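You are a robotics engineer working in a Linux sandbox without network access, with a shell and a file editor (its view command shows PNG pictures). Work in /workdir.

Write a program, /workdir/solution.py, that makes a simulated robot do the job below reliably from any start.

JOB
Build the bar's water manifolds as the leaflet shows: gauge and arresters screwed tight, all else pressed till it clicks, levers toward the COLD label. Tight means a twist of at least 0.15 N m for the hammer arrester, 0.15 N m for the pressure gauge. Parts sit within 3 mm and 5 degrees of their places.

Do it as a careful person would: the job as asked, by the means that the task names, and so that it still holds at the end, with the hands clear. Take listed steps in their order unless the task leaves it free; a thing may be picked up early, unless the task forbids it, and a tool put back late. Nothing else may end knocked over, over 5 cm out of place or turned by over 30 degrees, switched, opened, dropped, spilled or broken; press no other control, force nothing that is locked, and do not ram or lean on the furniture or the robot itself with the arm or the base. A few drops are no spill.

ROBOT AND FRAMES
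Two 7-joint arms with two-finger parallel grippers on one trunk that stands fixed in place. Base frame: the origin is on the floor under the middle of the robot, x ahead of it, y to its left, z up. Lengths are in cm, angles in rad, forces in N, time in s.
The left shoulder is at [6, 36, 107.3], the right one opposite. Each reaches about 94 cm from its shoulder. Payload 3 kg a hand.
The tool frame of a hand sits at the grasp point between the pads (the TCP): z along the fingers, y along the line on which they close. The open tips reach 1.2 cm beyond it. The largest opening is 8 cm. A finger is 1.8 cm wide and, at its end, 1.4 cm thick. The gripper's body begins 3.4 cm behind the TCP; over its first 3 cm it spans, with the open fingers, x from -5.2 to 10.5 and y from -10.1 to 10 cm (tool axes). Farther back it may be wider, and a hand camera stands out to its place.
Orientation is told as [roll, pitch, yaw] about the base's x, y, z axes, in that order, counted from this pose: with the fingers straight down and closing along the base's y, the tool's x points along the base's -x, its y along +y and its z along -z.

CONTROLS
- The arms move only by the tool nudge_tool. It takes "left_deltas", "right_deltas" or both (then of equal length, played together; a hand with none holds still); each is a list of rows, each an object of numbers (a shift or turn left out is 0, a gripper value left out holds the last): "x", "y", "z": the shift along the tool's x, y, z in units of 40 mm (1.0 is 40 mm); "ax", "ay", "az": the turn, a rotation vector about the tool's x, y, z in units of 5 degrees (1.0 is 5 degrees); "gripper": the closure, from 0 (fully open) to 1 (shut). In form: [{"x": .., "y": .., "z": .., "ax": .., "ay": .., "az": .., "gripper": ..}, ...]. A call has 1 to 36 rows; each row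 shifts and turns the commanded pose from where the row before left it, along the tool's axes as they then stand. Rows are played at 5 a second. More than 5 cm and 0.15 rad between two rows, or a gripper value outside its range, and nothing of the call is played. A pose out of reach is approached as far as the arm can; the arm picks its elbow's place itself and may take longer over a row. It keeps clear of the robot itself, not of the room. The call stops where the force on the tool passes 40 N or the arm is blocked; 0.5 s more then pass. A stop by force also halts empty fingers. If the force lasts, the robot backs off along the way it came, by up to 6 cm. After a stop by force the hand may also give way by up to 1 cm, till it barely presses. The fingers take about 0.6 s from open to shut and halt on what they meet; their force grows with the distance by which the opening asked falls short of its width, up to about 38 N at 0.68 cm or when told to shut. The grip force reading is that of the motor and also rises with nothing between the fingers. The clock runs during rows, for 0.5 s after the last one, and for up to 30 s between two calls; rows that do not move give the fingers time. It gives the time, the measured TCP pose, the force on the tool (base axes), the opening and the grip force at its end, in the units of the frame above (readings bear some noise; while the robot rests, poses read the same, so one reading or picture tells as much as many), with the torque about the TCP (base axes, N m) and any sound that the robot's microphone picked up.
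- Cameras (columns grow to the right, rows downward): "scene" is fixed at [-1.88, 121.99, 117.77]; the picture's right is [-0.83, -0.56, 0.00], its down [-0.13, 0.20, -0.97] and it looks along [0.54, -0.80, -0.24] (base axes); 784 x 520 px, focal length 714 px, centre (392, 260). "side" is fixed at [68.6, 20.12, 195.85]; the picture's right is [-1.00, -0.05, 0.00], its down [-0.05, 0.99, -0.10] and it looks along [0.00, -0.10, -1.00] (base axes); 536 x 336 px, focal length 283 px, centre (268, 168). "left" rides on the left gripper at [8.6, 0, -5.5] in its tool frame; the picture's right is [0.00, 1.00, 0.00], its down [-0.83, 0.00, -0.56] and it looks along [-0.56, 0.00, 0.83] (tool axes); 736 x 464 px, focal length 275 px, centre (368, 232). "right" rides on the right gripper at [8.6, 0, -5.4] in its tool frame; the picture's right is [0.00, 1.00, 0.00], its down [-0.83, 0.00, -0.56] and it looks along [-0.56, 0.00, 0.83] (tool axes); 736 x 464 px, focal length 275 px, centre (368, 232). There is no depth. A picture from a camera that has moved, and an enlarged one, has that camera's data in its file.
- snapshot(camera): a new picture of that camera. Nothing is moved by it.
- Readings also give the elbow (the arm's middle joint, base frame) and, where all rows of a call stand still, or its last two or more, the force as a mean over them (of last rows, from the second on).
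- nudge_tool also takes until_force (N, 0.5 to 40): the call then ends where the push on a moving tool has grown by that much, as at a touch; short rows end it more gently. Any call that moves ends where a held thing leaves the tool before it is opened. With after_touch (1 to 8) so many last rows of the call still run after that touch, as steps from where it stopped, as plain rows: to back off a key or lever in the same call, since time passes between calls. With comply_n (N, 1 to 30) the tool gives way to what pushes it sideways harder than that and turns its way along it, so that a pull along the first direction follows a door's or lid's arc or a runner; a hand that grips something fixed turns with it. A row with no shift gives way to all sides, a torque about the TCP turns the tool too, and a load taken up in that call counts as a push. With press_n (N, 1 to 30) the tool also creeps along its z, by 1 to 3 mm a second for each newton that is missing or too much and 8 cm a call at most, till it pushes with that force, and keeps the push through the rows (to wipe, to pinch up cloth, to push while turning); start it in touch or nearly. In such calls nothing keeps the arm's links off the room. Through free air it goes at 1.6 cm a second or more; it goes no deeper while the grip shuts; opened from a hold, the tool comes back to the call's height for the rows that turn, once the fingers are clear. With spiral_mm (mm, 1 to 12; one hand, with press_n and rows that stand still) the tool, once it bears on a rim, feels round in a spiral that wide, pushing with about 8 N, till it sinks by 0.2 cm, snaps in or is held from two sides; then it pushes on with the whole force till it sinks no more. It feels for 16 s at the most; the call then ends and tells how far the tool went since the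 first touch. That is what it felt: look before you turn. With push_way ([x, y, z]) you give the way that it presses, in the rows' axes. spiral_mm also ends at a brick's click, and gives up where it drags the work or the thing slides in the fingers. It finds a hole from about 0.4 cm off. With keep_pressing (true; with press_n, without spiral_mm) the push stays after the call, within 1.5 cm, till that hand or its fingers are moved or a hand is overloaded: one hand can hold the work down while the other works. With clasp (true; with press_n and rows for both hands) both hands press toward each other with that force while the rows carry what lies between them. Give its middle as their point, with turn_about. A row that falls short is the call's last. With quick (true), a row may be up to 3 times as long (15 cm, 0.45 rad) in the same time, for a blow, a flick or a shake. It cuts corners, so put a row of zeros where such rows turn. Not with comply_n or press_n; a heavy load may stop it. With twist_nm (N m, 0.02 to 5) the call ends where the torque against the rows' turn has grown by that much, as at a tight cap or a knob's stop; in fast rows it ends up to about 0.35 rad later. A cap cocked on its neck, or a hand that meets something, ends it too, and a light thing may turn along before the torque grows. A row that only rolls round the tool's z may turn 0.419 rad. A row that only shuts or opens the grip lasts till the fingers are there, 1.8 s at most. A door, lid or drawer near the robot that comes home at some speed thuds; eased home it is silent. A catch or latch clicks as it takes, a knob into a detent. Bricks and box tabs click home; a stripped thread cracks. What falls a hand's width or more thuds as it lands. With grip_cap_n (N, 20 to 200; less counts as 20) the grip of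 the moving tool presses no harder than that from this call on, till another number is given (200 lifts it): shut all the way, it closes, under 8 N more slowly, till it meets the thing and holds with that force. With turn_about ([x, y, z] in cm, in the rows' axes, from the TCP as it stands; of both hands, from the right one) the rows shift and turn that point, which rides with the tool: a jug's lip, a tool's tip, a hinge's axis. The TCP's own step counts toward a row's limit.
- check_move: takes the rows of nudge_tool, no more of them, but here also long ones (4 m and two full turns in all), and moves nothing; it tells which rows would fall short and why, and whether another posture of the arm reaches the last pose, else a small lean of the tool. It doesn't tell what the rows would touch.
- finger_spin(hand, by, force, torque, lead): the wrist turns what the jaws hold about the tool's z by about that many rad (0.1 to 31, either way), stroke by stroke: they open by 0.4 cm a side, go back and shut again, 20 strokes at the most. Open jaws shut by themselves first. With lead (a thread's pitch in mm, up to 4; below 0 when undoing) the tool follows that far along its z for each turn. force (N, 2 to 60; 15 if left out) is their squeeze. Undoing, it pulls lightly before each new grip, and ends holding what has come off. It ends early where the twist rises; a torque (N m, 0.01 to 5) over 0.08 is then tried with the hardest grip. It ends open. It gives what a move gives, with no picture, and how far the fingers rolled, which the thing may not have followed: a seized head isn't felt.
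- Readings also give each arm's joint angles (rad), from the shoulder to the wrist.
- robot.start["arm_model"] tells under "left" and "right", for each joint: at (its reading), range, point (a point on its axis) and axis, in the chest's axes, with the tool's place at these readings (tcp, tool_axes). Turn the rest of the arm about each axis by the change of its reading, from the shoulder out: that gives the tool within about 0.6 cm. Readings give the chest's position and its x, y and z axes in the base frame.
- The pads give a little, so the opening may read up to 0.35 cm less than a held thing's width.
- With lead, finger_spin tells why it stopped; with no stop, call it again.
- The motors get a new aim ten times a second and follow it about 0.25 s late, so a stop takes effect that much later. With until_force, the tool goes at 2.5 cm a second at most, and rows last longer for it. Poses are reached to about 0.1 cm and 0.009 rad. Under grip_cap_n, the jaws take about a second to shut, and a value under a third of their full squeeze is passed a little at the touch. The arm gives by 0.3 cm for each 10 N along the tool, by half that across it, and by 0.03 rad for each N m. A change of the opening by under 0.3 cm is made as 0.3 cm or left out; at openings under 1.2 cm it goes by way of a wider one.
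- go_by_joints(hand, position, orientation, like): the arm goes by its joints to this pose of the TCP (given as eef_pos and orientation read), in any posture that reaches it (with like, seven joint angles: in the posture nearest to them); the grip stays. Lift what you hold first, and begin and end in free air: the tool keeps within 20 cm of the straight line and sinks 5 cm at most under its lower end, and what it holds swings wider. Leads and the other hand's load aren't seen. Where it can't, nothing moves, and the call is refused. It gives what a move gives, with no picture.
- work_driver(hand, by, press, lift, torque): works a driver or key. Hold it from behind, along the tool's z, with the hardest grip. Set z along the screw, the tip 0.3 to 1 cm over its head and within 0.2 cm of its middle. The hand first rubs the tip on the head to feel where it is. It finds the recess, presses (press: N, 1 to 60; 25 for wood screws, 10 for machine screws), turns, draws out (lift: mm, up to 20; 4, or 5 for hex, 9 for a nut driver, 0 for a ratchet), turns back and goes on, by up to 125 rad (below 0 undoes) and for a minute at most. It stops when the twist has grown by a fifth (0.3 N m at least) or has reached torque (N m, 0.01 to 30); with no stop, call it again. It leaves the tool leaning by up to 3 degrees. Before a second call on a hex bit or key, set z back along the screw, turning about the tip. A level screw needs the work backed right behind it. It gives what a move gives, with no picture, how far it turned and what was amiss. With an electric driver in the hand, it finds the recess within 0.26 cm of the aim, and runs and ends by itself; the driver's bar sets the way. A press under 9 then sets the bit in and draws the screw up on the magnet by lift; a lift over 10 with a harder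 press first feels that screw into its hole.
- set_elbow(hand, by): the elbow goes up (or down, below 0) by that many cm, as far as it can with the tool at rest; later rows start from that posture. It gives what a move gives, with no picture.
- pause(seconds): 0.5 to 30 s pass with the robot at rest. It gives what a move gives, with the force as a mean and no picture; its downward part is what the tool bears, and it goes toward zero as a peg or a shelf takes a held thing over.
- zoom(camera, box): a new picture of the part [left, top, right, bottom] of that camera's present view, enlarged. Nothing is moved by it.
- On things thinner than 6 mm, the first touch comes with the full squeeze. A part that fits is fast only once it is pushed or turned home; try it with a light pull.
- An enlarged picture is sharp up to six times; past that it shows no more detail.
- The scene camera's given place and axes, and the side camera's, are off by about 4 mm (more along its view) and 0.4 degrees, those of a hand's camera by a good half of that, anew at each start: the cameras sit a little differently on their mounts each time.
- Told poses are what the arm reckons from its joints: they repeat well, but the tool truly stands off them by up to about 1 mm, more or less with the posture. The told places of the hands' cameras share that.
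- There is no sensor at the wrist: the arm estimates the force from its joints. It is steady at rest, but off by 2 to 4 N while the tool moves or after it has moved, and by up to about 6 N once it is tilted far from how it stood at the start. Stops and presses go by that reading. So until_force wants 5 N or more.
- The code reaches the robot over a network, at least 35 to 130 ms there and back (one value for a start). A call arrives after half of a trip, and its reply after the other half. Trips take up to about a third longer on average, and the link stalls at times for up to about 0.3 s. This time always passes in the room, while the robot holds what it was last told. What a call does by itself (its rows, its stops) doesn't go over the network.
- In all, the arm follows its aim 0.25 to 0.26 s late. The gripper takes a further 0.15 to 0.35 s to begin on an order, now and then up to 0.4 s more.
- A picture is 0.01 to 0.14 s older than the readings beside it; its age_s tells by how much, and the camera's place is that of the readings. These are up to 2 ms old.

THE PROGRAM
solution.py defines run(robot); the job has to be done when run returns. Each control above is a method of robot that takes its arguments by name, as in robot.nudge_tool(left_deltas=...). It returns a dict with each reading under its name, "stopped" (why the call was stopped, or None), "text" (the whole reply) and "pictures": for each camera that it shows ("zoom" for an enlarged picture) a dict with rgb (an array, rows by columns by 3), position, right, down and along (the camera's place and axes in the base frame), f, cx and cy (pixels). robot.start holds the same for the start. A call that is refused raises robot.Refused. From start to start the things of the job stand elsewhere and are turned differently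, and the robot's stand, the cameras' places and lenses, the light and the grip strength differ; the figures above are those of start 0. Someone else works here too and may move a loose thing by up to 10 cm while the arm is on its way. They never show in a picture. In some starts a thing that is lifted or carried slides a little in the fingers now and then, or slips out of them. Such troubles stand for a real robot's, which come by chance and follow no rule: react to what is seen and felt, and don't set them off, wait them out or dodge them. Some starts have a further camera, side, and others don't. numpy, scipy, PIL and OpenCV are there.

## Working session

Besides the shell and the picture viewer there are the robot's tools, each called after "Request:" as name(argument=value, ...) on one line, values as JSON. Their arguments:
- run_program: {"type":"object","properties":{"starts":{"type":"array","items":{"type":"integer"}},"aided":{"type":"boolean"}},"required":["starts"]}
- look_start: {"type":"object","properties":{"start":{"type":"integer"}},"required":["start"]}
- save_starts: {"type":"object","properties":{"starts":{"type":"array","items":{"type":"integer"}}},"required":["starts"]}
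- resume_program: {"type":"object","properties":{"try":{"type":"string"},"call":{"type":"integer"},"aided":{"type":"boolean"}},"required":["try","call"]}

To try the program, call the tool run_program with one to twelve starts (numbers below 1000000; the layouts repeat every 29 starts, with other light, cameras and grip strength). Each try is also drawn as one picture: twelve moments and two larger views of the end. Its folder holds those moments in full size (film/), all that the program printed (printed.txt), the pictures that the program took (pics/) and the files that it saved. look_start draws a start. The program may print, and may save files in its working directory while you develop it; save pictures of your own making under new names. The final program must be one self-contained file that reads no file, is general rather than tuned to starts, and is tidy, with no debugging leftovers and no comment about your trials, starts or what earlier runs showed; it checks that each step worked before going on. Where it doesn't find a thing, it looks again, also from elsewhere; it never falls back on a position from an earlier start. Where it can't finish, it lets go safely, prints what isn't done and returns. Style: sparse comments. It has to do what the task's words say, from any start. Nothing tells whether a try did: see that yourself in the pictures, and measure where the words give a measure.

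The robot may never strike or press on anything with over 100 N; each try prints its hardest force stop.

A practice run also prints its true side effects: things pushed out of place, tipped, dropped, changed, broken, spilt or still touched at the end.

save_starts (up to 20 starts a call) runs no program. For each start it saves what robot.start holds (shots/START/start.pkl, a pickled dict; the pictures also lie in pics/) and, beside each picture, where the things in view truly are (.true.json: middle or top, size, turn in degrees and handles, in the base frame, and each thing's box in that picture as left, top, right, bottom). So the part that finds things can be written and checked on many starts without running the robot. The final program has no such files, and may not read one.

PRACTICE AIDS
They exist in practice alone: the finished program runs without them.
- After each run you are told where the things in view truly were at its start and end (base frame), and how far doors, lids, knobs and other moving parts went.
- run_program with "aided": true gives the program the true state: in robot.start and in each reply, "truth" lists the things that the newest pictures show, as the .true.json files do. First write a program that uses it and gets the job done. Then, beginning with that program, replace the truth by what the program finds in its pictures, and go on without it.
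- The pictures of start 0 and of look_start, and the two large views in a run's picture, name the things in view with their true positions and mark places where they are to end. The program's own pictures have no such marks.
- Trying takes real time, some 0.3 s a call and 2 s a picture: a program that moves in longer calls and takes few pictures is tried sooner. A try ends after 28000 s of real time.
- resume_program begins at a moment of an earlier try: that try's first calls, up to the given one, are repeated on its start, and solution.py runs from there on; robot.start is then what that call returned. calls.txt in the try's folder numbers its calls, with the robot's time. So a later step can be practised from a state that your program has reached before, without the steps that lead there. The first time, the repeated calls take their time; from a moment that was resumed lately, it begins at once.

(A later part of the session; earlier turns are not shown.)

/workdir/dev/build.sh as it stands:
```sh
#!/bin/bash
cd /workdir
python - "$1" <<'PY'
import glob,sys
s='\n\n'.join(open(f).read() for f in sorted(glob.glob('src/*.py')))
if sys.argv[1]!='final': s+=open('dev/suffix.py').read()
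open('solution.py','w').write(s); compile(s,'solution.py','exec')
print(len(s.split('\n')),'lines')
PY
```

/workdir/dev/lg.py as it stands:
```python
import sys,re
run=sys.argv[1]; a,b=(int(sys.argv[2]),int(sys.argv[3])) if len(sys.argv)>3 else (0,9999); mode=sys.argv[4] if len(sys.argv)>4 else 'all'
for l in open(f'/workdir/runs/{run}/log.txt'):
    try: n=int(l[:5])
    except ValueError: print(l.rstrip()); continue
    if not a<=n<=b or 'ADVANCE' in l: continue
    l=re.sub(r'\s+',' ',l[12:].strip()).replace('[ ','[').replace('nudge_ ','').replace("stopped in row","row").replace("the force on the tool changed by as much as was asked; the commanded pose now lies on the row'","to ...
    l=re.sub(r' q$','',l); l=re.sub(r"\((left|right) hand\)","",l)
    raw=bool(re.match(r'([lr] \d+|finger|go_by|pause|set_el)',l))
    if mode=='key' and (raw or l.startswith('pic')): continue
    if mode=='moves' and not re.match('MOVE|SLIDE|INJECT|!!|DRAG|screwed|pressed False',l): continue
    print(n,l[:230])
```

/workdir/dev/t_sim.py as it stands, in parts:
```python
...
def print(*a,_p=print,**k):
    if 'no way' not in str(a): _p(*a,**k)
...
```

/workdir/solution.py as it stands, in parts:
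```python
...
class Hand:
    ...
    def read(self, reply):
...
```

```bash
cd /workdir && python - <<'EOF'
import ast,re
s=open('solution.py').read(); t=ast.parse(s)
names=[n.name for n in ast.walk(t) if isinstance(n,(ast.FunctionDef,ast.ClassDef))]
for n in t.body:
    if isinstance(n,ast.Assign):
        names+=[x.id for tg in n.targets for x in ast.walk(tg) if isinstance(x,ast.Name)]
    if isinstance(n,(ast.Import,ast.ImportFrom)): names+=[(a.asname or a.name).split('.')[0] for a in n.names]
print('unused:',[n for n in set(names) if len(re.findall(r'\b'+n+r'\b',s))<2 and not n.startswith('__')])
print(len(s.splitlines()),'lines',len(s),'chars')
EOF
```

```text
unused: []
2075 lines 104351 chars
```

Request:
run_program(starts=[1000,1001,1002,1003,1004,1005,1006,1007,1008,1009,1010,1011])

```text
start 1000: the program ran to its end; ended at 1592 s after 732 calls; force stops 0; side effects: none; picture: runs/051_start1000/film.png
truly, at the start (base frame, cm): manifold board middle [70.0, 5.0, 75.3], turned -90.0 degrees; hot manifold middle [86.2, 39.4, 75.8], turned 134.0 degrees; hot valve middle [85.1, 18.3, 75.1], turned 178.0 degrees; pipe stub middle [75.6, -20.2, 79.0], turned -105.0 degrees; hot valve middle [59.5, 51.6, 75.1], turned 96.0 degrees; pipe stub middle [68.2, -24.5, 79.0], turned -105.0 degrees; hot valve middle [65.4, 28.1, 75.1], turned -141.0 degrees; pipe stub middle [72.4, -31.8, 79.0], turned -105.0 degrees; hammer arrester middle [92.8, -29.7, 75.3], turned -97.0 degrees; cold manifold middle [53.0, 23.4, 77.3], turned 104.0 degrees; cold valve middle [85.2, 8.8, 75.1], turned 179.0 degrees; pipe stub middle [69.8, -18.7, 79.0], turned -105.0 degrees; cold valve middle [69.0, 54.1, 75.1], turned 140.0 degrees; pipe stub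 middle [74.0, -26.0, 79.0], turned -105.0 degrees; cold valve middle [69.6, 34.3, 75.1], turned -73.0 degrees; pipe stub middle [66.7, -30.3, 79.0], turned -105.0 degrees
truly, at the end (base frame, cm): manifold board middle [56.5, 6.8, 75.3], turned -91.0 degrees; hot manifold middle [60.5, 3.5, 79.1], turned -91.0 degrees; hot valve middle [59.9, 6.8, 83.4], turned -90.0 degrees; pipe stub middle [60.5, 6.8, 88.6], turned -105.0 degrees; hot valve middle [59.8, 1.3, 83.4], turned -91.0 degrees; pipe stub middle [60.5, 1.3, 88.6], turned -106.0 degrees; hot valve middle [60.0, 12.3, 83.4], turned -90.0 degrees; pipe stub middle [60.6, 12.3, 88.6], turned -106.0 degrees; hammer arrester middle [60.3, -5.4, 84.5], turned -8.0 degrees; cold manifold middle [52.5, 6.9, 79.1], turned -91.0 degrees; cold valve middle [51.8, 1.4, 83.4], turned -91.0 degrees; pipe stub middle [52.6, 12.4, 88.6], turned -106.0 degrees; cold valve middle [52.0, 12.4, 83.4], turned -91.0 degrees; pipe stub middle [52.6, 6.9, 88.6], turned -105.0 degrees; cold valve middle [51.9, 6.9, 83.4], turned -91.0 degrees; pipe stub middle [52.4, 1.4, 88.6], turned -91.0 degrees
the cold manifold has to go the other way round
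the arrester can't go there as things now stand
the arrester has shifted in the fingers
the hot valve slipped out of the left hand
Both manifolds are built.

start 1001: the program ran to its end; ended at 1471 s after 684 calls; force stops 0; side effects: none; picture: runs/051_start1001/film.png
truly, at the start (base frame, cm): manifold board middle [73.5, 2.6, 75.3], turned -80.0 degrees; hot manifold middle [91.8, 36.5, 75.8], turned -1.0 degrees; hot valve middle [46.3, 9.4, 75.1], turned 75.0 degrees; pipe stub middle [77.8, -24.5, 79.0], turned -60.0 degrees; hot valve middle [64.6, 31.2, 75.1], turned 29.0 degrees; pipe stub middle [75.6, -32.7, 79.0], turned -60.0 degrees; hot valve middle [57.2, 36.0, 75.1], turned -14.0 degrees; pipe stub middle [83.8, -34.9, 79.0], turned -60.0 degrees; hammer arrester middle [48.8, -11.4, 75.3], turned -147.0 degrees; cold manifold middle [55.6, 9.9, 77.3], turned -82.0 degrees; cold valve middle [51.6, 51.5, 75.1], turned 61.0 degrees; pipe stub middle [72.6, -27.5, 79.0], turned -60.0 degrees; cold valve middle [84.5, 27.9, 75.1], turned 158.0 degrees; pipe stub middle [80.8, -29.7, 79.0], turned -60.0 degrees; cold valve middle [61.2, 49.0, 75.1], turned -157.0 degrees; pipe stub middle [78.6, -37.9, 79.0], turned -60.0 degrees
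truly, at the end (base frame, cm): manifold board middle [63.8, 0.8, 75.3], turned -78.0 degrees; hot manifold middle [68.4, -1.5, 79.1], turned -78.0 degrees; hot valve middle [66.0, 6.9, 83.4], turned -78.0 degrees; pipe stub middle [66.6, 7.1, 88.6], turned -63.0 degrees; hot valve middle [68.3, -3.8, 83.4], turned -78.0 degrees; pipe stub middle [67.7, 1.7, 88.6], turned -63.0 degrees; hot valve middle [67.1, 1.5, 83.4], turned -78.0 degrees; pipe stub middle [69.0, -3.7, 88.6], turned -63.0 degrees; hammer arrester middle [62.4, -11.9, 84.5], turned 64.0 degrees; cold manifold middle [59.9, 0.0, 79.1], turned -78.0 degrees; cold valve middle [59.3, -0.1, 83.4], turned -77.0 degrees; pipe stub middle [58.8, 5.4, 88.6], turned -63.0 degrees; cold valve middle [58.2, 5.3, 83.4], turned -78.0 degrees; pipe stub middle [59.9, 0.0, 88.6], turned -63.0 degrees; cold valve middle [60.4, -5.5, 83.4], turned -78.0 degrees; pipe stub middle [61.0, -5.4, 88.6], turned -64.0 degrees
the arrester slipped out of the left hand
the arrester has been moved
the hot valve slipped out of the left hand
Both manifolds are built.

start 1002: the program ran to its end; ended at 1488 s after 636 calls; force stops 0; side effects: none; picture: runs/051_start1002/film.png
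truly, at the start (base frame, cm): manifold board middle [71.1, -1.2, 75.3], turned 93.0 degrees; hot manifold middle [61.5, 46.8, 75.8], turned -11.0 degrees; hot valve middle [50.1, 34.7, 75.1], turned 12.0 degrees; pipe stub middle [76.7, -29.1, 79.0], turned -88.0 degrees; hot valve middle [85.3, 10.6, 75.1], turned 135.0 degrees; pipe stub middle [70.9, -35.4, 79.0], turned -88.0 degrees; hot valve middle [49.6, 24.5, 75.1], turned -171.0 degrees; pipe stub middle [77.1, -41.1, 79.0], turned -88.0 degrees; hammer arrester middle [56.1, -50.0, 75.3], turned 166.0 degrees; cold manifold middle [52.7, -2.0, 77.3], turned -72.0 degrees; cold valve middle [83.0, 23.3, 75.1], turned 29.0 degrees; pipe stub middle [70.7, -29.4, 79.0], turned -88.0 degrees; cold valve middle [67.8, 33.9, 75.1], turned 36.0 degrees; pipe stub middle [76.9, -35.1, 79.0], turned -88.0 degrees; cold valve middle [64.9, 21.8, 75.1], turned -93.0 degrees; pipe stub middle [71.1, -41.4, 79.0], turned -88.0 degrees
truly, at the end (base frame, cm): manifold board middle [65.5, -1.2, 75.3], turned 91.0 degrees; hot manifold middle [61.4, 1.9, 79.1], turned 91.0 degrees; hot valve middle [62.0, 4.2, 83.4], turned 92.0 degrees; pipe stub middle [61.3, 4.1, 88.6], turned -89.0 degrees; hot valve middle [62.2, -6.8, 83.4], turned 94.0 degrees; pipe stub middle [61.5, -1.3, 88.6], turned -89.0 degrees; hot valve middle [62.1, -1.3, 83.4], turned 92.0 degrees; pipe stub middle [61.6, -6.9, 88.6], turned -88.0 degrees; hammer arrester middle [61.2, 10.8, 84.5], turned -74.0 degrees; cold manifold middle [69.5, -1.1, 79.1], turned 92.0 degrees; cold valve middle [70.0, 4.4, 83.4], turned 91.0 degrees; pipe stub middle [69.3, 4.4, 88.6], turned -88.0 degrees; cold valve middle [70.2, -6.6, 83.4], turned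 93.0 degrees; pipe stub middle [69.5, -1.1, 88.6], turned -89.0 degrees; cold valve middle [70.1, -1.1, 83.4], turned 91.0 degrees; pipe stub middle [69.6, -6.6, 88.6], turned -88.0 degrees
Both manifolds are built.

start 1003: the program ran to its end; ended at 1389 s after 607 calls; force stops 0; side effects: none; picture: runs/051_start1003/film.png
truly, at the start (base frame, cm): manifold board middle [80.8, -6.9, 75.3], turned -86.0 degrees; hot manifold middle [81.0, 29.9, 75.8], turned 3.0 degrees; hot valve middle [61.6, 49.0, 75.1], turned 51.0 degrees; pipe stub middle [93.7, -36.1, 79.0], turned -118.0 degrees; hot valve middle [68.9, 20.5, 75.1], turned 102.0 degrees; pipe stub middle [85.6, -38.6, 79.0], turned -118.0 degrees; hot valve middle [79.5, 17.5, 75.1], turned -81.0 degrees; pipe stub middle [88.1, -46.7, 79.0], turned -118.0 degrees; hammer arrester middle [62.3, -35.9, 75.3], turned 112.0 degrees; cold manifold middle [62.1, -5.4, 77.3], turned -93.0 degrees; cold valve middle [61.0, 34.3, 75.1], turned -48.0 degrees; pipe stub middle [88.4, -33.3, 79.0], turned -118.0 degrees; cold valve middle [62.1, 23.2, 75.1], turned 0.0 degrees; pipe stub middle [90.9, -41.4, 79.0], turned -118.0 degrees; cold valve middle [70.4, 41.1, 75.1], turned -145.0 degrees; pipe stub middle [82.8, -43.9, 79.0], turned -118.0 degrees
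truly, at the end (base frame, cm): manifold board middle [69.0, -6.8, 75.3], turned -85.0 degrees; hot manifold middle [73.3, -9.7, 79.1], turned -85.0 degrees; hot valve middle [72.9, -12.0, 83.4], turned -84.0 degrees; pipe stub middle [73.5, -11.9, 88.6], turned -114.0 degrees; hot valve middle [71.9, -1.0, 83.4], turned -85.0 degrees; pipe stub middle [72.5, -1.0, 88.6], turned -115.0 degrees; hot valve middle [72.4, -6.5, 83.4], turned -85.0 degrees; pipe stub middle [73.0, -6.4, 88.6], turned -114.0 degrees; hammer arrester middle [66.1, -19.3, 84.5], turned -86.0 degrees; cold manifold middle [65.0, -7.2, 79.1], turned -85.0 degrees; cold valve middle [64.4, -7.2, 83.4], turned -86.0 degrees; pipe stub middle [65.0, -7.2, 88.6], turned -114.0 degrees; cold valve middle [63.9, -1.8, 83.4], turned -85.0 degrees; pipe stub middle [65.5, -12.6, 88.6], turned -115.0 degrees; cold valve middle [64.9, -12.7, 83.4], turned -85.0 degrees; pipe stub middle [64.5, -1.7, 88.6], turned -116.0 degrees
Both manifolds are built.

start 1004: the program ran to its end; ended at 1660 s after 804 calls; force stops 1, the hardest at 40 N; side effects: none; picture: runs/051_start1004/film.png
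truly, at the start (base frame, cm): manifold board middle [69.8, -2.7, 75.3], turned -83.0 degrees; hot manifold middle [93.5, 25.1, 75.8], turned 21.0 degrees; hot valve middle [53.9, 19.3, 75.1], turned 25.0 degrees; pipe stub middle [79.3, -30.2, 79.0], turned -75.0 degrees; hot valve middle [65.7, 46.6, 75.1], turned 11.0 degrees; pipe stub middle [75.0, -37.5, 79.0], turned -75.0 degrees; hot valve middle [52.9, 31.9, 75.1], turned -84.0 degrees; pipe stub middle [82.3, -41.8, 79.0], turned -75.0 degrees; hammer arrester middle [89.3, -43.9, 75.3], turned 62.0 degrees; cold manifold middle [50.1, -20.6, 77.3], turned -89.0 degrees; cold valve middle [49.9, 8.9, 75.1], turned -180.0 degrees; pipe stub middle [73.5, -31.7, 79.0], turned -75.0 degrees; cold valve middle [74.4, 26.0, 75.1], turned -140.0 degrees; pipe stub middle [80.8, -36.0, 79.0], turned -75.0 degrees; cold valve middle [63.7, 24.3, 75.1], turned 63.0 degrees; pipe stub middle [76.5, -43.3, 79.0], turned -75.0 degrees
truly, at the end (base frame, cm): manifold board middle [65.9, -4.1, 75.3], turned -82.0 degrees; hot manifold middle [70.3, -6.7, 79.1], turned -82.0 degrees; hot valve middle [70.0, -9.1, 83.4], turned -80.0 degrees; pipe stub middle [69.0, 1.9, 88.6], turned -82.0 degrees; hot valve middle [69.2, -3.6, 83.4], turned -82.0 degrees; pipe stub middle [69.8, -3.5, 88.6], turned -82.0 degrees; hot valve middle [68.4, 1.8, 83.4], turned -82.0 degrees; pipe stub middle [70.6, -9.0, 88.6], turned -125.0 degrees; hammer arrester middle [63.7, -16.8, 84.5], turned -145.0 degrees; cold manifold middle [61.9, -4.7, 79.1], turned -82.0 degrees; cold valve middle [61.3, -4.8, 83.4], turned -81.0 degrees; pipe stub middle [61.1, 0.7, 88.6], turned -82.0 degrees; cold valve middle [60.5, 0.6, 83.4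], turned -80.0 degrees; pipe stub middle [61.9, -4.7, 88.6], turned -67.0 degrees; cold valve middle [62.1, -10.2, 83.4], turned -82.0 degrees; pipe stub middle [62.7, -10.1, 88.6], turned -82.0 degrees
the gauge has been moved
the gauge has been moved
the right hand met something on its way
the hot stub does not sit in the right hand as it should
the hot stub does not sit in the right hand as it should
the hot stub does not sit in the right hand as it should
the arrester slipped out of the right hand
the cold valve slipped out of the left hand
the cold valve has to go the other way round
Both manifolds are built.

start 1005: the program ran to its end; ended at 1347 s after 619 calls; force stops 0; side effects: none; picture: runs/051_start1005/film.png
truly, at the start (base frame, cm): manifold board middle [69.4, 5.7, 75.3], turned -90.0 degrees; hot manifold middle [80.4, 50.7, 75.8], turned -140.0 degrees; hot valve middle [84.8, -2.5, 75.1], turned -24.0 degrees; pipe stub middle [83.6, -25.7, 79.0], turned -109.0 degrees; hot valve middle [52.4, 20.2, 75.1], turned -142.0 degrees; pipe stub middle [75.9, -29.4, 79.0], turned -109.0 degrees; hot valve middle [61.9, 32.8, 75.1], turned -100.0 degrees; pipe stub middle [79.6, -37.0, 79.0], turned -109.0 degrees; hammer arrester middle [62.6, -42.5, 75.3], turned 24.0 degrees; cold manifold middle [55.6, -2.5, 77.3], turned 93.0 degrees; cold valve middle [52.3, 41.3, 75.1], turned 95.0 degrees; pipe stub middle [77.9, -23.7, 79.0], turned -109.0 degrees; cold valve middle [61.1, 55.6, 75.1], turned 15.0 degrees; pipe stub middle [81.6, -31.3, 79.0], turned -109.0 degrees; cold valve middle [77.9, 35.4, 75.1], turned -84.0 degrees; pipe stub middle [73.9, -35.0, 79.0], turned -109.0 degrees
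truly, at the end (base frame, cm): manifold board middle [61.6, 3.6, 75.3], turned -88.0 degrees; hot manifold middle [65.7, 0.5, 79.1], turned -88.0 degrees; hot valve middle [64.8, 9.2, 83.4], turned -88.0 degrees; pipe stub middle [65.9, -1.7, 88.6], turned -103.0 degrees; hot valve middle [65.2, -1.8, 83.4], turned -89.0 degrees; pipe stub middle [65.4, 9.2, 88.6], turned -103.0 degrees; hot valve middle [65.0, 3.7, 83.4], turned -88.0 degrees; pipe stub middle [65.6, 3.7, 88.6], turned -100.0 degrees; hammer arrester middle [58.1, -8.7, 84.5], turned -63.0 degrees; cold manifold middle [57.6, 3.5, 79.1], turned -88.0 degrees; cold valve middle [57.2, -2.0, 83.4], turned -88.0 degrees; pipe stub middle [57.4, 9.0, 88.6], turned -103.0 degrees; cold valve middle [57.0, 3.5, 83.4], turned -88.0 degrees; pipe stub middle [57.6, 3.5, 88.6], turned -103.0 degrees; cold valve middle [56.8, 9.0, 83.4], turned -88.0 degrees; pipe stub middle [57.8, -2.0, 88.6], turned -103.0 degrees
the cold manifold has to go the other way round
the arrester slipped out of the right hand
the hot stub slipped out of the right hand
Both manifolds are built.

start 1006: the program ran to its end; ended at 1344 s after 606 calls; force stops 0; side effects: none; picture: runs/051_start1006/film.png
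truly, at the start (base frame, cm): manifold board middle [82.6, 15.5, 75.3], turned -85.0 degrees; hot manifold middle [91.3, 48.9, 75.8], turned -136.0 degrees; hot valve middle [75.3, 52.5, 75.1], turned -133.0 degrees; pipe stub middle [83.9, -12.2, 79.0], turned -111.0 degrees; hot valve middle [70.3, 42.5, 75.1], turned -148.0 degrees; pipe stub middle [76.2, -15.7, 79.0], turned -111.0 degrees; hot valve middle [62.4, 47.0, 75.1], turned 48.0 degrees; pipe stub middle [79.7, -23.4, 79.0], turned -111.0 degrees; hammer arrester middle [60.6, -23.9, 75.3], turned -122.0 degrees; cold manifold middle [67.7, 11.9, 77.3], turned -90.0 degrees; cold valve middle [60.6, 29.2, 75.1], turned 180.0 degrees; pipe stub middle [78.3, -10.1, 79.0], turned -111.0 degrees; cold valve middle [61.4, 37.6, 75.1], turned -53.0 degrees; pipe stub middle [81.8, -17.8, 79.0], turned -111.0 degrees; cold valve middle [74.3, 63.7, 75.1], turned 136.0 degrees; pipe stub middle [74.1, -21.3, 79.0], turned -111.0 degrees
truly, at the end (base frame, cm): manifold board middle [64.9, 13.6, 75.3], turned -82.0 degrees; hot manifold middle [69.3, 11.0, 79.1], turned -82.0 degrees; hot valve middle [69.0, 8.7, 83.4], turned -83.0 degrees; pipe stub middle [68.2, 19.7, 88.6], turned -97.0 degrees; hot valve middle [68.2, 14.1, 83.4], turned -83.0 degrees; pipe stub middle [68.9, 14.2, 88.6], turned -97.0 degrees; hot valve middle [67.5, 19.6, 83.4], turned -80.0 degrees; pipe stub middle [69.7, 8.8, 88.6], turned -112.0 degrees; hammer arrester middle [62.6, 1.0, 84.5], turned -51.0 degrees; cold manifold middle [60.9, 13.1, 79.1], turned -82.0 degrees; cold valve middle [59.5, 18.5, 83.4], turned -82.0 degrees; pipe stub middle [60.2, 18.5, 88.6], turned -112.0 degrees; cold valve middle [60.3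, 13.0, 83.4], turned -81.0 degrees; pipe stub middle [61.7, 7.6, 88.6], turned -111.0 degrees; cold valve middle [61.1, 7.6, 83.4], turned -82.0 degrees; pipe stub middle [60.9, 13.1, 88.6], turned -112.0 degrees
the fingers did not get down beside the hot valve
Both manifolds are built.

start 1007: the program ran to its end; ended at 1528 s after 698 calls; force stops 2, the hardest at 40 N; side effects: none; picture: runs/051_start1007/film.png
truly, at the start (base frame, cm): manifold board middle [71.6, 10.1, 75.3], turned -89.0 degrees; hot manifold middle [85.8, 13.4, 75.8], turned 91.0 degrees; hot valve middle [57.8, 32.4, 75.1], turned -99.0 degrees; pipe stub middle [80.5, -18.2, 79.0], turned -88.0 degrees; hot valve middle [63.1, 40.5, 75.2], turned -160.0 degrees; pipe stub middle [74.7, -24.4, 79.0], turned -88.0 degrees; hot valve middle [68.9, 53.9, 75.1], turned 171.0 degrees; pipe stub middle [80.9, -30.2, 79.0], turned -88.0 degrees; hammer arrester middle [62.7, -11.9, 75.3], turned 10.0 degrees; cold manifold middle [54.4, 7.9, 77.3], turned 101.0 degrees; cold valve middle [87.2, 44.7, 75.1], turned 79.0 degrees; pipe stub middle [74.5, -18.4, 79.0], turned -88.0 degrees; cold valve middle [68.6, 39.4, 75.2], turned -28.0 degrees; pipe stub middle [80.7, -24.2, 79.0], turned -88.0 degrees; cold valve middle [60.4, 50.4, 75.1], turned -54.0 degrees; pipe stub middle [74.9, -30.4, 79.0], turned -88.0 degrees
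truly, at the end (base frame, cm): manifold board middle [59.9, 6.8, 75.3], turned -83.0 degrees; hot manifold middle [64.3, 4.0, 79.1], turned -83.0 degrees; hot valve middle [63.2, 7.2, 83.4], turned -82.0 degrees; pipe stub middle [63.2, 12.7, 88.6], turned -83.0 degrees; hot valve middle [63.9, 1.7, 83.4], turned -82.0 degrees; pipe stub middle [63.9, 7.3, 88.6], turned -83.0 degrees; hot valve middle [62.5, 12.6, 83.4], turned -82.0 degrees; pipe stub middle [64.6, 1.8, 88.6], turned -83.0 degrees; hammer arrester middle [57.4, -5.8, 84.5], turned -47.0 degrees; cold manifold middle [55.9, 6.3, 79.1], turned -83.0 degrees; cold valve middle [54.6, 11.7, 83.4], turned -83.0 degrees; pipe stub middle [55.2, 11.7, 88.6], turned -83.0 degrees; cold valve middle [56.0, 0.7, 83.4], turned -83.0 degrees; pipe stub middle [55.9, 6.3, 88.6], turned -83.0 degrees; cold valve middle [55.3, 6.2, 83.4], turned -82.0 degrees; pipe stub middle [56.6, 0.8, 88.6], turned -82.0 degrees
the left hand met something on its way
the left hand met something on its way
the cold manifold has to go the other way round
the arrester has been moved
the arrester is not where it was
the arrester has been moved
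the hot valve has been moved
the cold valve has been moved
Both manifolds are built.

start 1008: the program ran to its end; ended at 1446 s after 656 calls; force stops 0; side effects: none; picture: runs/051_start1008/film.png
truly, at the start (base frame, cm): manifold board middle [65.9, 3.3, 75.3], turned -91.0 degrees; hot manifold middle [91.0, 42.0, 75.8], turned 130.0 degrees; hot valve middle [54.1, 44.8, 75.1], turned 66.0 degrees; pipe stub middle [75.8, -23.9, 79.0], turned -87.0 degrees; hot valve middle [47.4, 26.2, 75.1], turned -58.0 degrees; pipe stub middle [70.1, -30.2, 79.0], turned -87.0 degrees; hot valve middle [86.5, 25.5, 75.1], turned 28.0 degrees; pipe stub middle [76.4, -35.9, 79.0], turned -87.0 degrees; hammer arrester middle [92.8, -19.6, 75.3], turned 147.0 degrees; cold manifold middle [53.5, 5.0, 77.3], turned -90.0 degrees; cold valve middle [47.4, 11.8, 75.1], turned 1.0 degrees; pipe stub middle [69.8, -24.2, 79.0], turned -87.0 degrees; cold valve middle [56.3, 28.8, 75.1], turned -175.0 degrees; pipe stub middle [76.1, -29.9, 79.0], turned -87.0 degrees; cold valve middle [65.6, 42.2, 75.1], turned -36.0 degrees; pipe stub middle [70.4, -36.2, 79.0], turned -87.0 degrees
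truly, at the end (base frame, cm): manifold board middle [62.1, 3.1, 75.3], turned -91.0 degrees; hot manifold middle [66.0, -0.3, 79.1], turned -91.0 degrees; hot valve middle [65.6, 8.5, 83.4], turned -91.0 degrees; pipe stub middle [66.2, 8.5, 88.6], turned -91.0 degrees; hot valve middle [65.4, -2.5, 83.4], turned -90.0 degrees; pipe stub middle [66.1, 2.9, 88.6], turned -91.0 degrees; hot valve middle [65.5, 3.0, 83.4], turned -92.0 degrees; pipe stub middle [66.0, -2.5, 88.6], turned -91.0 degrees; hammer arrester middle [57.9, -9.1, 84.5], turned -46.0 degrees; cold manifold middle [58.1, 3.1, 79.1], turned -91.0 degrees; cold valve middle [57.6, 8.7, 83.4], turned -91.0 degrees; pipe stub middle [58.2, 8.6, 88.6], turned -90.0 degrees; cold valve middle [57.4, -2.3, 83.4], turned -91.0 degrees; pipe stub middle [58.1, 3.2, 88.6], turned -92.0 degrees; cold valve middle [57.5, 3.2, 83.4], turned -91.0 degrees; pipe stub middle [58.0, -2.4, 88.6], turned -90.0 degrees
the fingers did not get down beside the hot valve
Both manifolds are built.

start 1009: the program ran to its end; ended at 1486 s after 640 calls; force stops 0; side effects: none; picture: runs/051_start1009/film.png
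truly, at the start (base frame, cm): manifold board middle [67.4, 7.3, 75.3], turned -96.0 degrees; hot manifold middle [76.2, 49.7, 75.8], turned 112.0 degrees; hot valve middle [85.2, 17.3, 75.1], turned -63.0 degrees; pipe stub middle [80.2, -17.5, 79.0], turned -100.0 degrees; hot valve middle [86.9, 42.1, 75.1], turned -46.0 degrees; pipe stub middle [73.3, -22.4, 79.0], turned -100.0 degrees; hot valve middle [63.9, 56.9, 75.1], turned 78.0 degrees; pipe stub middle [78.2, -29.3, 79.0], turned -100.0 degrees; hammer arrester middle [60.8, -31.8, 75.3], turned 1.0 degrees; cold manifold middle [51.6, 12.1, 77.3], turned -97.0 degrees; cold valve middle [54.1, 47.7, 75.1], turned -115.0 degrees; pipe stub middle [74.3, -16.5, 79.0], turned -100.0 degrees; cold valve middle [68.4, 34.5, 75.1], turned 59.0 degrees; pipe stub middle [79.2, -23.4, 79.0], turned -100.0 degrees; cold valve middle [57.6, 38.4, 75.1], turned 76.0 degrees; pipe stub middle [72.3, -28.3, 79.0], turned -100.0 degrees
truly, at the end (base frame, cm): manifold board middle [57.7, 7.1, 75.3], turned -96.0 degrees; hot manifold middle [61.3, 3.4, 79.1], turned -96.0 degrees; hot valve middle [61.0, 6.7, 83.4], turned -96.0 degrees; pipe stub middle [61.7, 6.7, 88.6], turned -96.0 degrees; hot valve middle [61.6, 12.2, 83.4], turned -96.0 degrees; pipe stub middle [62.3, 12.1, 88.6], turned -96.0 degrees; hot valve middle [60.5, 1.3, 83.4], turned -96.0 degrees; pipe stub middle [61.1, 1.2, 88.6], turned -96.0 degrees; hammer arrester middle [52.4, -4.6, 84.5], turned -57.0 degrees; cold manifold middle [53.7, 7.5, 79.1], turned -96.0 degrees; cold valve middle [53.1, 7.6, 83.4], turned -96.0 degrees; pipe stub middle [54.3, 13.0, 88.6], turned -96.0 degrees; cold valve middle [52.5, 2.1, 83.4],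 turned -97.0 degrees; pipe stub middle [53.7, 7.5, 88.6], turned -96.0 degrees; cold valve middle [53.6, 13.1, 83.4], turned -95.0 degrees; pipe stub middle [53.1, 2.0, 88.6], turned -96.0 degrees
something is in the way under the cold valve
the cold valve slipped out of the left hand
Both manifolds are built.

start 1010: the program ran to its end; ended at 1341 s after 571 calls; force stops 0; side effects: none; picture: runs/051_start1010/film.png
truly, at the start (base frame, cm): manifold board middle [67.6, -2.5, 75.3], turned -85.0 degrees; hot manifold middle [85.1, 40.5, 75.8], turned -98.0 degrees; hot valve middle [54.3, 45.9, 75.1], turned 107.0 degrees; pipe stub middle [78.3, -26.9, 79.0], turned -71.0 degrees; hot valve middle [53.0, 25.4, 75.1], turned -109.0 degrees; pipe stub middle [74.5, -34.5, 79.0], turned -71.0 degrees; hot valve middle [71.6, 43.8, 75.1], turned -65.0 degrees; pipe stub middle [82.1, -38.3, 79.0], turned -71.0 degrees; hammer arrester middle [51.1, -33.6, 75.3], turned 3.0 degrees; cold manifold middle [52.6, -0.3, 77.3], turned -86.0 degrees; cold valve middle [62.0, 32.9, 75.1], turned -56.0 degrees; pipe stub middle [72.6, -28.8, 79.0], turned -71.0 degrees; cold valve middle [48.8, 19.7, 75.1], turned 57.0 degrees; pipe stub middle [80.2, -32.6, 79.0], turned -71.0 degrees; cold valve middle [77.0, 24.0, 75.1], turned -87.0 degrees; pipe stub middle [76.4, -40.2, 79.0], turned -71.0 degrees
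truly, at the end (base frame, cm): manifold board middle [67.4, -2.6, 75.3], turned -86.0 degrees; hot manifold middle [71.6, -5.5, 79.1], turned -85.0 degrees; hot valve middle [70.7, -2.3, 83.4], turned -86.0 degrees; pipe stub middle [70.9, 3.2, 88.6], turned -71.0 degrees; hot valve middle [71.2, -7.8, 83.4], turned -86.0 degrees; pipe stub middle [71.3, -2.3, 88.6], turned -71.0 degrees; hot valve middle [70.3, 3.2, 83.4], turned -88.0 degrees; pipe stub middle [71.8, -7.8, 88.6], turned -71.0 degrees; hammer arrester middle [72.3, -14.5, 84.5], turned -70.0 degrees; cold manifold middle [63.4, -2.9, 79.1], turned -86.0 degrees; cold valve middle [63.2, -8.4, 83.4], turned -85.0 degrees; pipe stub middle [62.9, 2.6, 88.6], turned -71.0 degrees; cold valve middle [62.3, 2.5, 83.4], turned -86.0 degrees; pipe stub middle [63.4, -2.9, 88.6], turned -71.0 degrees; cold valve middle [62.8, -2.9, 83.4], turned -87.0 degrees; pipe stub middle [63.9, -8.4, 88.6], turned -71.0 degrees
Both manifolds are built.

start 1011: the program ran to its end; ended at 1326 s after 569 calls; force stops 0; side effects: none; picture: runs/051_start1011/film.png
truly, at the start (base frame, cm): manifold board middle [66.2, 12.4, 75.3], turned -90.0 degrees; hot manifold middle [79.0, 43.8, 75.8], turned -152.0 degrees; hot valve middle [86.2, 14.6, 75.1], turned -138.0 degrees; pipe stub middle [75.1, -12.2, 79.0], turned -80.0 degrees; hot valve middle [47.8, 18.3, 75.1], turned -15.0 degrees; pipe stub middle [70.3, -19.1, 79.0], turned -80.0 degrees; hot valve middle [55.5, 36.4, 75.1], turned 148.0 degrees; pipe stub middle [77.2, -24.0, 79.0], turned -80.0 degrees; hammer arrester middle [68.5, -39.4, 75.3], turned -20.0 degrees; cold manifold middle [53.9, 10.8, 77.3], turned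 -91.0 degrees; cold valve middle [85.4, 27.0, 75.1], turned -53.0 degrees; pipe stub middle [69.2, -13.2, 79.0], turned -80.0 degrees; cold valve middle [56.7, 43.1, 75.1], turned -36.0 degrees; pipe stub middle [76.2, -18.1, 79.0], turned -80.0 degrees; cold valve middle [59.6, 58.9, 75.1], turned -40.0 degrees; pipe stub middle [71.3, -25.0, 79.0], turned -80.0 degrees
truly, at the end (base frame, cm): manifold board middle [52.3, 10.6, 75.3], turned -88.0 degrees; hot manifold middle [56.4, 7.5, 79.1], turned -88.0 degrees; hot valve middle [55.4, 16.2, 83.4], turned -88.0 degrees; pipe stub middle [56.1, 16.2, 88.6], turned -87.0 degrees; hot valve middle [55.9, 5.2, 83.4], turned -88.0 degrees; pipe stub middle [56.3, 10.7, 88.6], turned -73.0 degrees; hot valve middle [55.7, 10.7, 83.4], turned -87.0 degrees; pipe stub middle [56.6, 5.2, 88.6], turned -88.0 degrees; hammer arrester middle [48.8, -1.8, 84.5], turned -56.0 degrees; cold manifold middle [48.3, 10.4, 79.1], turned -88.0 degrees; cold valve middle [47.5, 15.9, 83.4], turned -88.0 degrees; pipe stub middle [48.1, 15.9, 88.6], turned -73.0 degrees; cold valve middle [47.7, 10.4, 83.4], turned -88.0 degrees; pipe stub middle [48.3, 10.4, 88.6], turned -87.0 degrees; cold valve middle [47.9, 4.9, 83.4], turned -87.0 degrees; pipe stub middle [48.6, 4.9, 88.6], turned -87.0 degrees
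Both manifolds are built.
```

```bash
cd /workdir && cp solution.py dev/solution_051.py && cp -r src /tmp/src_051 && ls runs/051_start1007 runs/051_start1007/film | tr '\n' ' '; echo; head -5 runs/051_start1007/calls.txt | cut -c1-300; grep -n -i "limit\|blocked\|leant" runs/051_start100[47]/calls.txt | cut -c1-400
```

```text
runs/051_start1007: calls.txt film film.png pics printed.txt solution.py  runs/051_start1007/film: 00_0s.png 01_36s.png 02_82s.png 03_135s.png 04_199s.png 05_280s.png 06_349s.png 07_567s.png 08_923s.png 09_1139s.png 10_1332s.png 11_1528s.png 
1 3.7 s nudge_tool
2 5.3 s nudge_tool
3 5.4 s snapshot
4 7.9 s nudge_tool
5 8.0 s snapshot
```

```bash
cd /workdir && dev/build.sh
```

```text
2203 lines
```

Request:
run_program(starts=[1004,1007], aided=true)

```text
start 1004: the program ran to its end; ended at 1703 s after 822 calls; force stops 0; side effects: none; picture: runs/052_start1004/film.png
truly, at the start (base frame, cm): manifold board middle [69.8, -2.7, 75.3], turned -83.0 degrees; hot manifold middle [93.5, 25.1, 75.8], turned 21.0 degrees; hot valve middle [53.9, 19.3, 75.1], turned 25.0 degrees; pipe stub middle [79.3, -30.2, 79.0], turned -75.0 degrees; hot valve middle [65.7, 46.6, 75.1], turned 11.0 degrees; pipe stub middle [75.0, -37.5, 79.0], turned -75.0 degrees; hot valve middle [52.9, 31.9, 75.1], turned -84.0 degrees; pipe stub middle [82.3, -41.8, 79.0], turned -75.0 degrees; hammer arrester middle [89.3, -43.9, 75.3], turned 62.0 degrees; cold manifold middle [50.1, -20.6, 77.3], turned -89.0 degrees; cold valve middle [49.9, 8.9, 75.1], turned -180.0 degrees; pipe stub middle [73.5, -31.7, 79.0], turned -75.0 degrees; cold valve middle [74.4, 26.0, 75.1], turned -140.0 degrees; pipe stub middle [80.8, -36.0,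 79.0], turned -75.0 degrees; cold valve middle [63.7, 24.3, 75.1], turned 63.0 degrees; pipe stub middle [76.5, -43.3, 79.0], turned -75.0 degrees
truly, at the end (base frame, cm): manifold board middle [65.8, -4.3, 75.3], turned -82.0 degrees; hot manifold middle [70.3, -6.9, 79.1], turned -82.0 degrees; hot valve middle [70.0, -9.2, 83.4], turned -83.0 degrees; pipe stub middle [69.0, 1.7, 88.6], turned -82.0 degrees; hot valve middle [68.4, 1.6, 83.4], turned -81.0 degrees; pipe stub middle [70.6, -9.1, 88.6], turned 128.0 degrees; hot valve middle [69.2, -3.8, 83.4], turned -81.0 degrees; pipe stub middle [69.8, -3.7, 88.6], turned -82.0 degrees; hammer arrester middle [63.6, -16.9, 84.5], turned -56.0 degrees; cold manifold middle [61.9, -4.8, 79.1], turned -82.0 degrees; cold valve middle [62.0, -10.4, 83.4], turned -81.0 degrees; pipe stub middle [61.1, 0.6, 88.6], turned -82.0 degrees; cold valve middle [60.5, 0.5, 83.4], turned -82.0 degrees; pipe stub middle [61.9, -4.8, 88.6], turned -82.0 degrees; cold valve middle [61.3, -4.9, 83.4], turned -81.0 degrees; pipe stub middle [62.6, -10.3, 88.6], turned -82.0 degrees
312: the hot valve slipped out of the right hand
416: the cold valve slipped out of the left hand
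478: the cold valve has to go the other way round
531: the cold valve slipped out of the left hand
592: the hot valve slipped out of the left hand
730: the hot stub slipped out of the right hand
820: Both manifolds are built.
calls 820 clock 1703 real 1441 cpu 75

start 1007: the program ran to its end; ended at 1434 s after 659 calls; force stops 0; side effects: none; picture: runs/052_start1007/film.png
truly, at the start (base frame, cm): manifold board middle [71.6, 10.1, 75.3], turned -89.0 degrees; hot manifold middle [85.8, 13.4, 75.8], turned 91.0 degrees; hot valve middle [57.8, 32.4, 75.1], turned -99.0 degrees; pipe stub middle [80.5, -18.2, 79.0], turned -88.0 degrees; hot valve middle [63.1, 40.5, 75.2], turned -160.0 degrees; pipe stub middle [74.7, -24.4, 79.0], turned -88.0 degrees; hot valve middle [68.9, 53.9, 75.1], turned 171.0 degrees; pipe stub middle [80.9, -30.2, 79.0], turned -88.0 degrees; hammer arrester middle [62.7, -11.9, 75.3], turned 10.0 degrees; cold manifold middle [54.4, 7.9, 77.3], turned 101.0 degrees; cold valve middle [87.2, 44.7, 75.1], turned 79.0 degrees; pipe stub middle [74.5, -18.4, 79.0], turned -88.0 degrees; cold valve middle [68.6, 39.4, 75.2], turned -28.0 degrees; pipe stub middle [80.7, -24.2, 79.0], turned -88.0 degrees; cold valve middle [60.4, 50.4, 75.1], turned -54.0 degrees; pipe stub middle [74.9, -30.4, 79.0], turned -88.0 degrees
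truly, at the end (base frame, cm): manifold board middle [59.8, 6.8, 75.3], turned -80.0 degrees; hot manifold middle [64.3, 4.2, 79.1], turned -80.0 degrees; hot valve middle [63.1, 7.3, 83.4], turned -80.0 degrees; pipe stub middle [62.8, 12.9, 88.6], turned -96.0 degrees; hot valve middle [62.2, 12.8, 83.4], turned -80.0 degrees; pipe stub middle [63.8, 7.4, 88.6], turned -95.0 degrees; hot valve middle [64.1, 1.9, 83.4], turned -80.0 degrees; pipe stub middle [64.7, 2.0, 88.6], turned -95.0 degrees; hammer arrester middle [65.8, -4.6, 84.5], turned -62.0 degrees; cold manifold middle [55.9, 6.1, 79.1], turned -80.0 degrees; cold valve middle [55.2, 6.0, 83.4], turned -80.0 degrees; pipe stub middle [54.9, 11.5, 88.6], turned -95.0 degrees; cold valve middle [54.3, 11.4, 83.4], turned -79.0 degrees; pipe stub middle [55.9, 6.1, 88.6], turned -95.0 degrees; cold valve middle [56.2, 0.6, 83.4], turned -79.0 degrees; pipe stub middle [56.8, 0.7, 88.6], turned -95.0 degrees
90: the cold manifold has to go the other way round
657: Both manifolds are built.
calls 657 clock 1434 real 1225 cpu 47
```

```bash
cd /workdir; sed -n 1,75p runs/051_start1007/calls.txt | awk '{printf "%s:%s:%s ",$1,$2,substr($4,1,2)}'; echo; ls runs/051_start1007/pics | head -44 | tr '\n' ' '; echo; python dev/lg.py 052_start1007 0 62 all | cut -c1-150 | grep -v find
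```

```text
1:3.7:nu 2:5.3:nu 3:5.4:sn 4:7.9:nu 5:8.0:sn 6:10.1:nu 7:12.1:nu 8:14.1:nu 9:16.1:nu 10:16.2:sn 11:17.9:nu 12:19.4:nu 13:19.5:sn 14:21.6:nu 15:23.6:nu 16:25.6:nu 17:27.4:nu 18:29.7:nu 19:29.8:sn 20:32.1:nu 21:32.2:sn 22:34.3:nu 23:36.3:nu 24:38.3:nu 25:40.3:nu 26:40.4:sn 27:42.1:nu 28:43.6:nu 29:43.7:sn 30:57.0:nu 31:59.2:nu 32:59.3:sn 33:63.6:nu 34:63.7:sn 35:67.2:nu 36:67.3:sn 37:72.2:nu 38:77.3:nu 39:77.3:sn 40:82.4:nu 41:82.5:sn 42:86.0:nu 43:86.1:sn 44:98.6:nu 45:100.8:nu 46:103.0:nu 47:105.2:nu 48:107.2:nu 49:109.0:nu 50:109.1:sn 51:110.6:nu 52:113.0:nu 53:114.0:nu 54:114.8:nu 55:115.6:nu 56:117.9:nu 57:119.9:nu 58:121.9:nu 59:123.9:nu 60:125.6:nu 61:128.3:nu 62:129.3:nu 63:130.5:nu 64:131.5:nu 65:132.7:nu 66:135.1:nu 67:137.3:nu 68:139.5:nu 69:141.5:nu 70:143.4:nu 71:143.5:sn 72:145.6:nu 73:147.6:nu 74:149.6:nu 75:151.6:nu 
000_left.json 000_left.png 000_right.json 000_right.png 000_scene.json 000_scene.png 000_side.json 000_side.png 004_left.json 004_left.png 006_left.json 006_left.png 012_left.json 012_left.png 016_left.json 016_left.png 024_right.json 024_right.png 026_right.json 026_right.png 032_right.json 032_right.png 036_right.json 036_right.png 040_right.json 040_right.png 043_right.json 043_right.png 045_right.json 045_right.png 050_left.json 050_left.png 053_left.json 053_left.png 055_left.json 055_left.png 064_left.json 064_left.png 090_left.json 090_left.png 097_left.json 097_left.png 099_left.json 099_left.png 
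1 r 14 [61.93, -64.01, 106.93] F [-0.1, -0.7, -1.3] w 8.02 q [-0.22 0.24 -0.27 1.76 0.07 1.15 -0.51]
2 l 5 [61.91, 40.03, 103.92] F [0.9, -1.3, -0.1] w 8.02
3 pic 1 left
4 l 8 [55.14, 13.95, 104.05] F [1.1, -2.2, -0.7] w 8.02
5 pic 2 left
6 l 7 [61.63, 14.58, 104.04] F [-0.5, -2.5, -0.6] w 8.02
7 l 7 [68.03, 14.97, 104.0] F [-0.8, -1.6, 0.1] w 8.02
8 l 7 [74.46, 15.52, 103.96] F [1.0, -0.7, 1.6] w 8.02
9 l 7 [80.01, 16.05, 104.0] F [0.3, -1.7, 1.2] w 8.02
10 pic 3 left
11 l 5 [81.21, 34.68, 103.95] F [0.7, -1.0, 1.0] w 8.02
12 l 4 [81.84, 46.02, 104.03] F [1.2, -2.8, -1.4] w 8.02
13 pic 4 left
14 l 7 [76.49, 50.75, 104.8] F [2.1, -0.4, -0.8] w 8.02
15 l 7 [71.14, 55.59, 105.65] F [0.3, -2.3, 0.7] w 8.02
16 l 7 [65.81, 60.71, 106.39] F [1.7, -1.7, -0.8] w 8.02
17 l 6 [61.97, 64.07, 106.95] F [1.4, 0.1, 0.7] w 8.02
18 r 8 [61.94, -39.98, 104.0] F [1.1, -2.0, 0.6] w 8.02
19 pic 5 right
20 r 8 [54.96, -13.96, 103.96] F [0.3, -0.8, -0.5] w 8.02
21 pic 6 right
22 r 7 [61.42, -14.54, 103.94] F [-0.2, -0.3, 0.5] w 8.02
23 r 7 [67.98, -15.12, 103.91] F [-1.0, -0.3, -0.5] w 8.02
24 r 7 [74.52, -15.56, 104.06] F [-0.4, -1.1, -0.8] w 8.02
25 r 7 [80.01, -15.94, 104.01] F [0.0, -1.3, -0.6] w 8.02
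26 pic 7 right
27 r 5 [81.24, -34.53, 103.84] F [-0.3, -2.9, -0.7] w 8.02
28 r 4 [81.9, -45.96, 103.92] F [1.3, -1.1, -0.1] w 8.02
29 pic 8 right
30 r 8 [76.89, -15.94, 96.57] F [-0.1, -0.1, -2.2] w 8.02
31 r 8 [72.6, 10.53, 90.14] F [1.5, -1.3, -0.9] w 8.02
32 pic 9 right
33 r 18 [71.54, 5.26, 89.29] F [0.2, -2.0, -0.4] w 8.02 q [0.48 0.95 0.13 1.08 -0.12 1.12 -0.96]
34 pic 10 right
35 r 14 [66.72, 10.27, 89.24] F [0.4, -1.9, -0.7] w 8.02 q [0.74 0.9 -0.14 1.17 0.12 1.08 0.59]
36 pic 11 right
37 r 21 [61.9, -63.91, 107.4] F [0.4, -0.4, -0.7] w 8.02 q [0.05 0.27 -0.57 1.76 0.15 1.16 -0.56]
38 l 22 [75.9, 12.5, 89.28] F [0.2, 0.4, -0.8] w 8.02 q [-0. 0.85 0.46 1.34 -0.39 1.05 -2.1 ]
39 pic 12 left
40 l 22 [66.6, 10.01, 89.38] F [1.9, -1.2, 0.9] w 8.02 q [0.38 0.54 0.03 1.78 -0.02 0.82 0.42]
41 pic 13 left
42 l 14 [71.73, 8.91, 90.09] F [1.9, 0.8, 0.4] w 8.02 q [0.43 0.65 -0.1 1.6 0.42 0.84 1.65]
43 pic 14 left
43 mounts [(array([0.08, -0.06, 0.06]), array([0. , 0.02, -0.02])), (array([-0.01, -0.12, 0.14]), array([0.06, 0.12, 0.08]))]
43 MOVE left hot manifold [85.06 13.31 75.8 ] -> [69.2 61.51 75.8 ] lean 30>30 skew 0 cost 10.7
44 l 8 [75.16, 10.32, 88.26] F [0.2, -3.2, 0.6] w 8.02
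45 l 8 [78.77, 11.74, 87.2] F [0.2, -2.1, -0.4] w 8.02
46 l 8 [82.35, 13.21, 87.19] F [2.4, -1.9, 3.1] w 8.02
47 l 8 [85.89, 14.68, 87.17] F [0.2, 0.1, -0.6] w 8.02
48 l 7 [88.41, 15.67, 87.15] F [1.4, 0.7, 0.5] w 8.02
49 l 6 [88.45, 15.67, 81.34] F [0.9, -0.5, 1.1] w 8.02
50 pic 15 left
50 locate hot manifold [1.18] [85.03 13.3 75.8 ] moved [-0.02 -0.02 0. ] 0.1 TRUE [-0.04 0.01 0. ] tilt 90/90
51 l 4 [88.4, 15.67, 80.31] F [0.6, -0.3, 1.5] w 3.04
52 l 9 {uf: 9} [88.42, 15.65, 76.3] F [1.0, -0.4, 0.0] w 3.04 q [0.06 1.31 0.32 0.94 -0.82 0.48 -2.4 ]
53 l 1 [88.44, 15.65, 76.32] F [1.5, -0.4, 0.0] w 1.56
54 l 1 [88.37, 15.65, 76.96] F [1.0, -1.0, -2.5] w 1.56
55 l 1 [88.46, 15.68, 77.8] F [0.8, -0.1, -1.1] w 1.56
56 l 8 [83.4, 26.32, 83.66] F [2.5, -1.2, -2.6] w 1.52
57 l 7 [79.34, 42.72, 83.22] F [2.0, -0.9, -3.2] w 1.52
58 l 7 [75.17, 59.06, 84.0] F [4.0, -1.2, -3.2] w 1.52
59 l 7 [63.61, 67.48, 81.43] F [2.5, -1.3, -1.9] w 1.52
60 l 5 [63.84, 67.53, 78.25] F [4.8, 0.7, 5.5] w 1.56
61 pic 16 left
61 in hand 0.11x213 0.80x309 [0.6 -0.01 -0.57] [0.46 31.55 -0.13] TRUE [-0.02 -0.02 -0.01] tilt 59/59
62 l 8 [63.52, 66.75, 77.1] F [2.3, -0.6, -4.3] w 1.52
```

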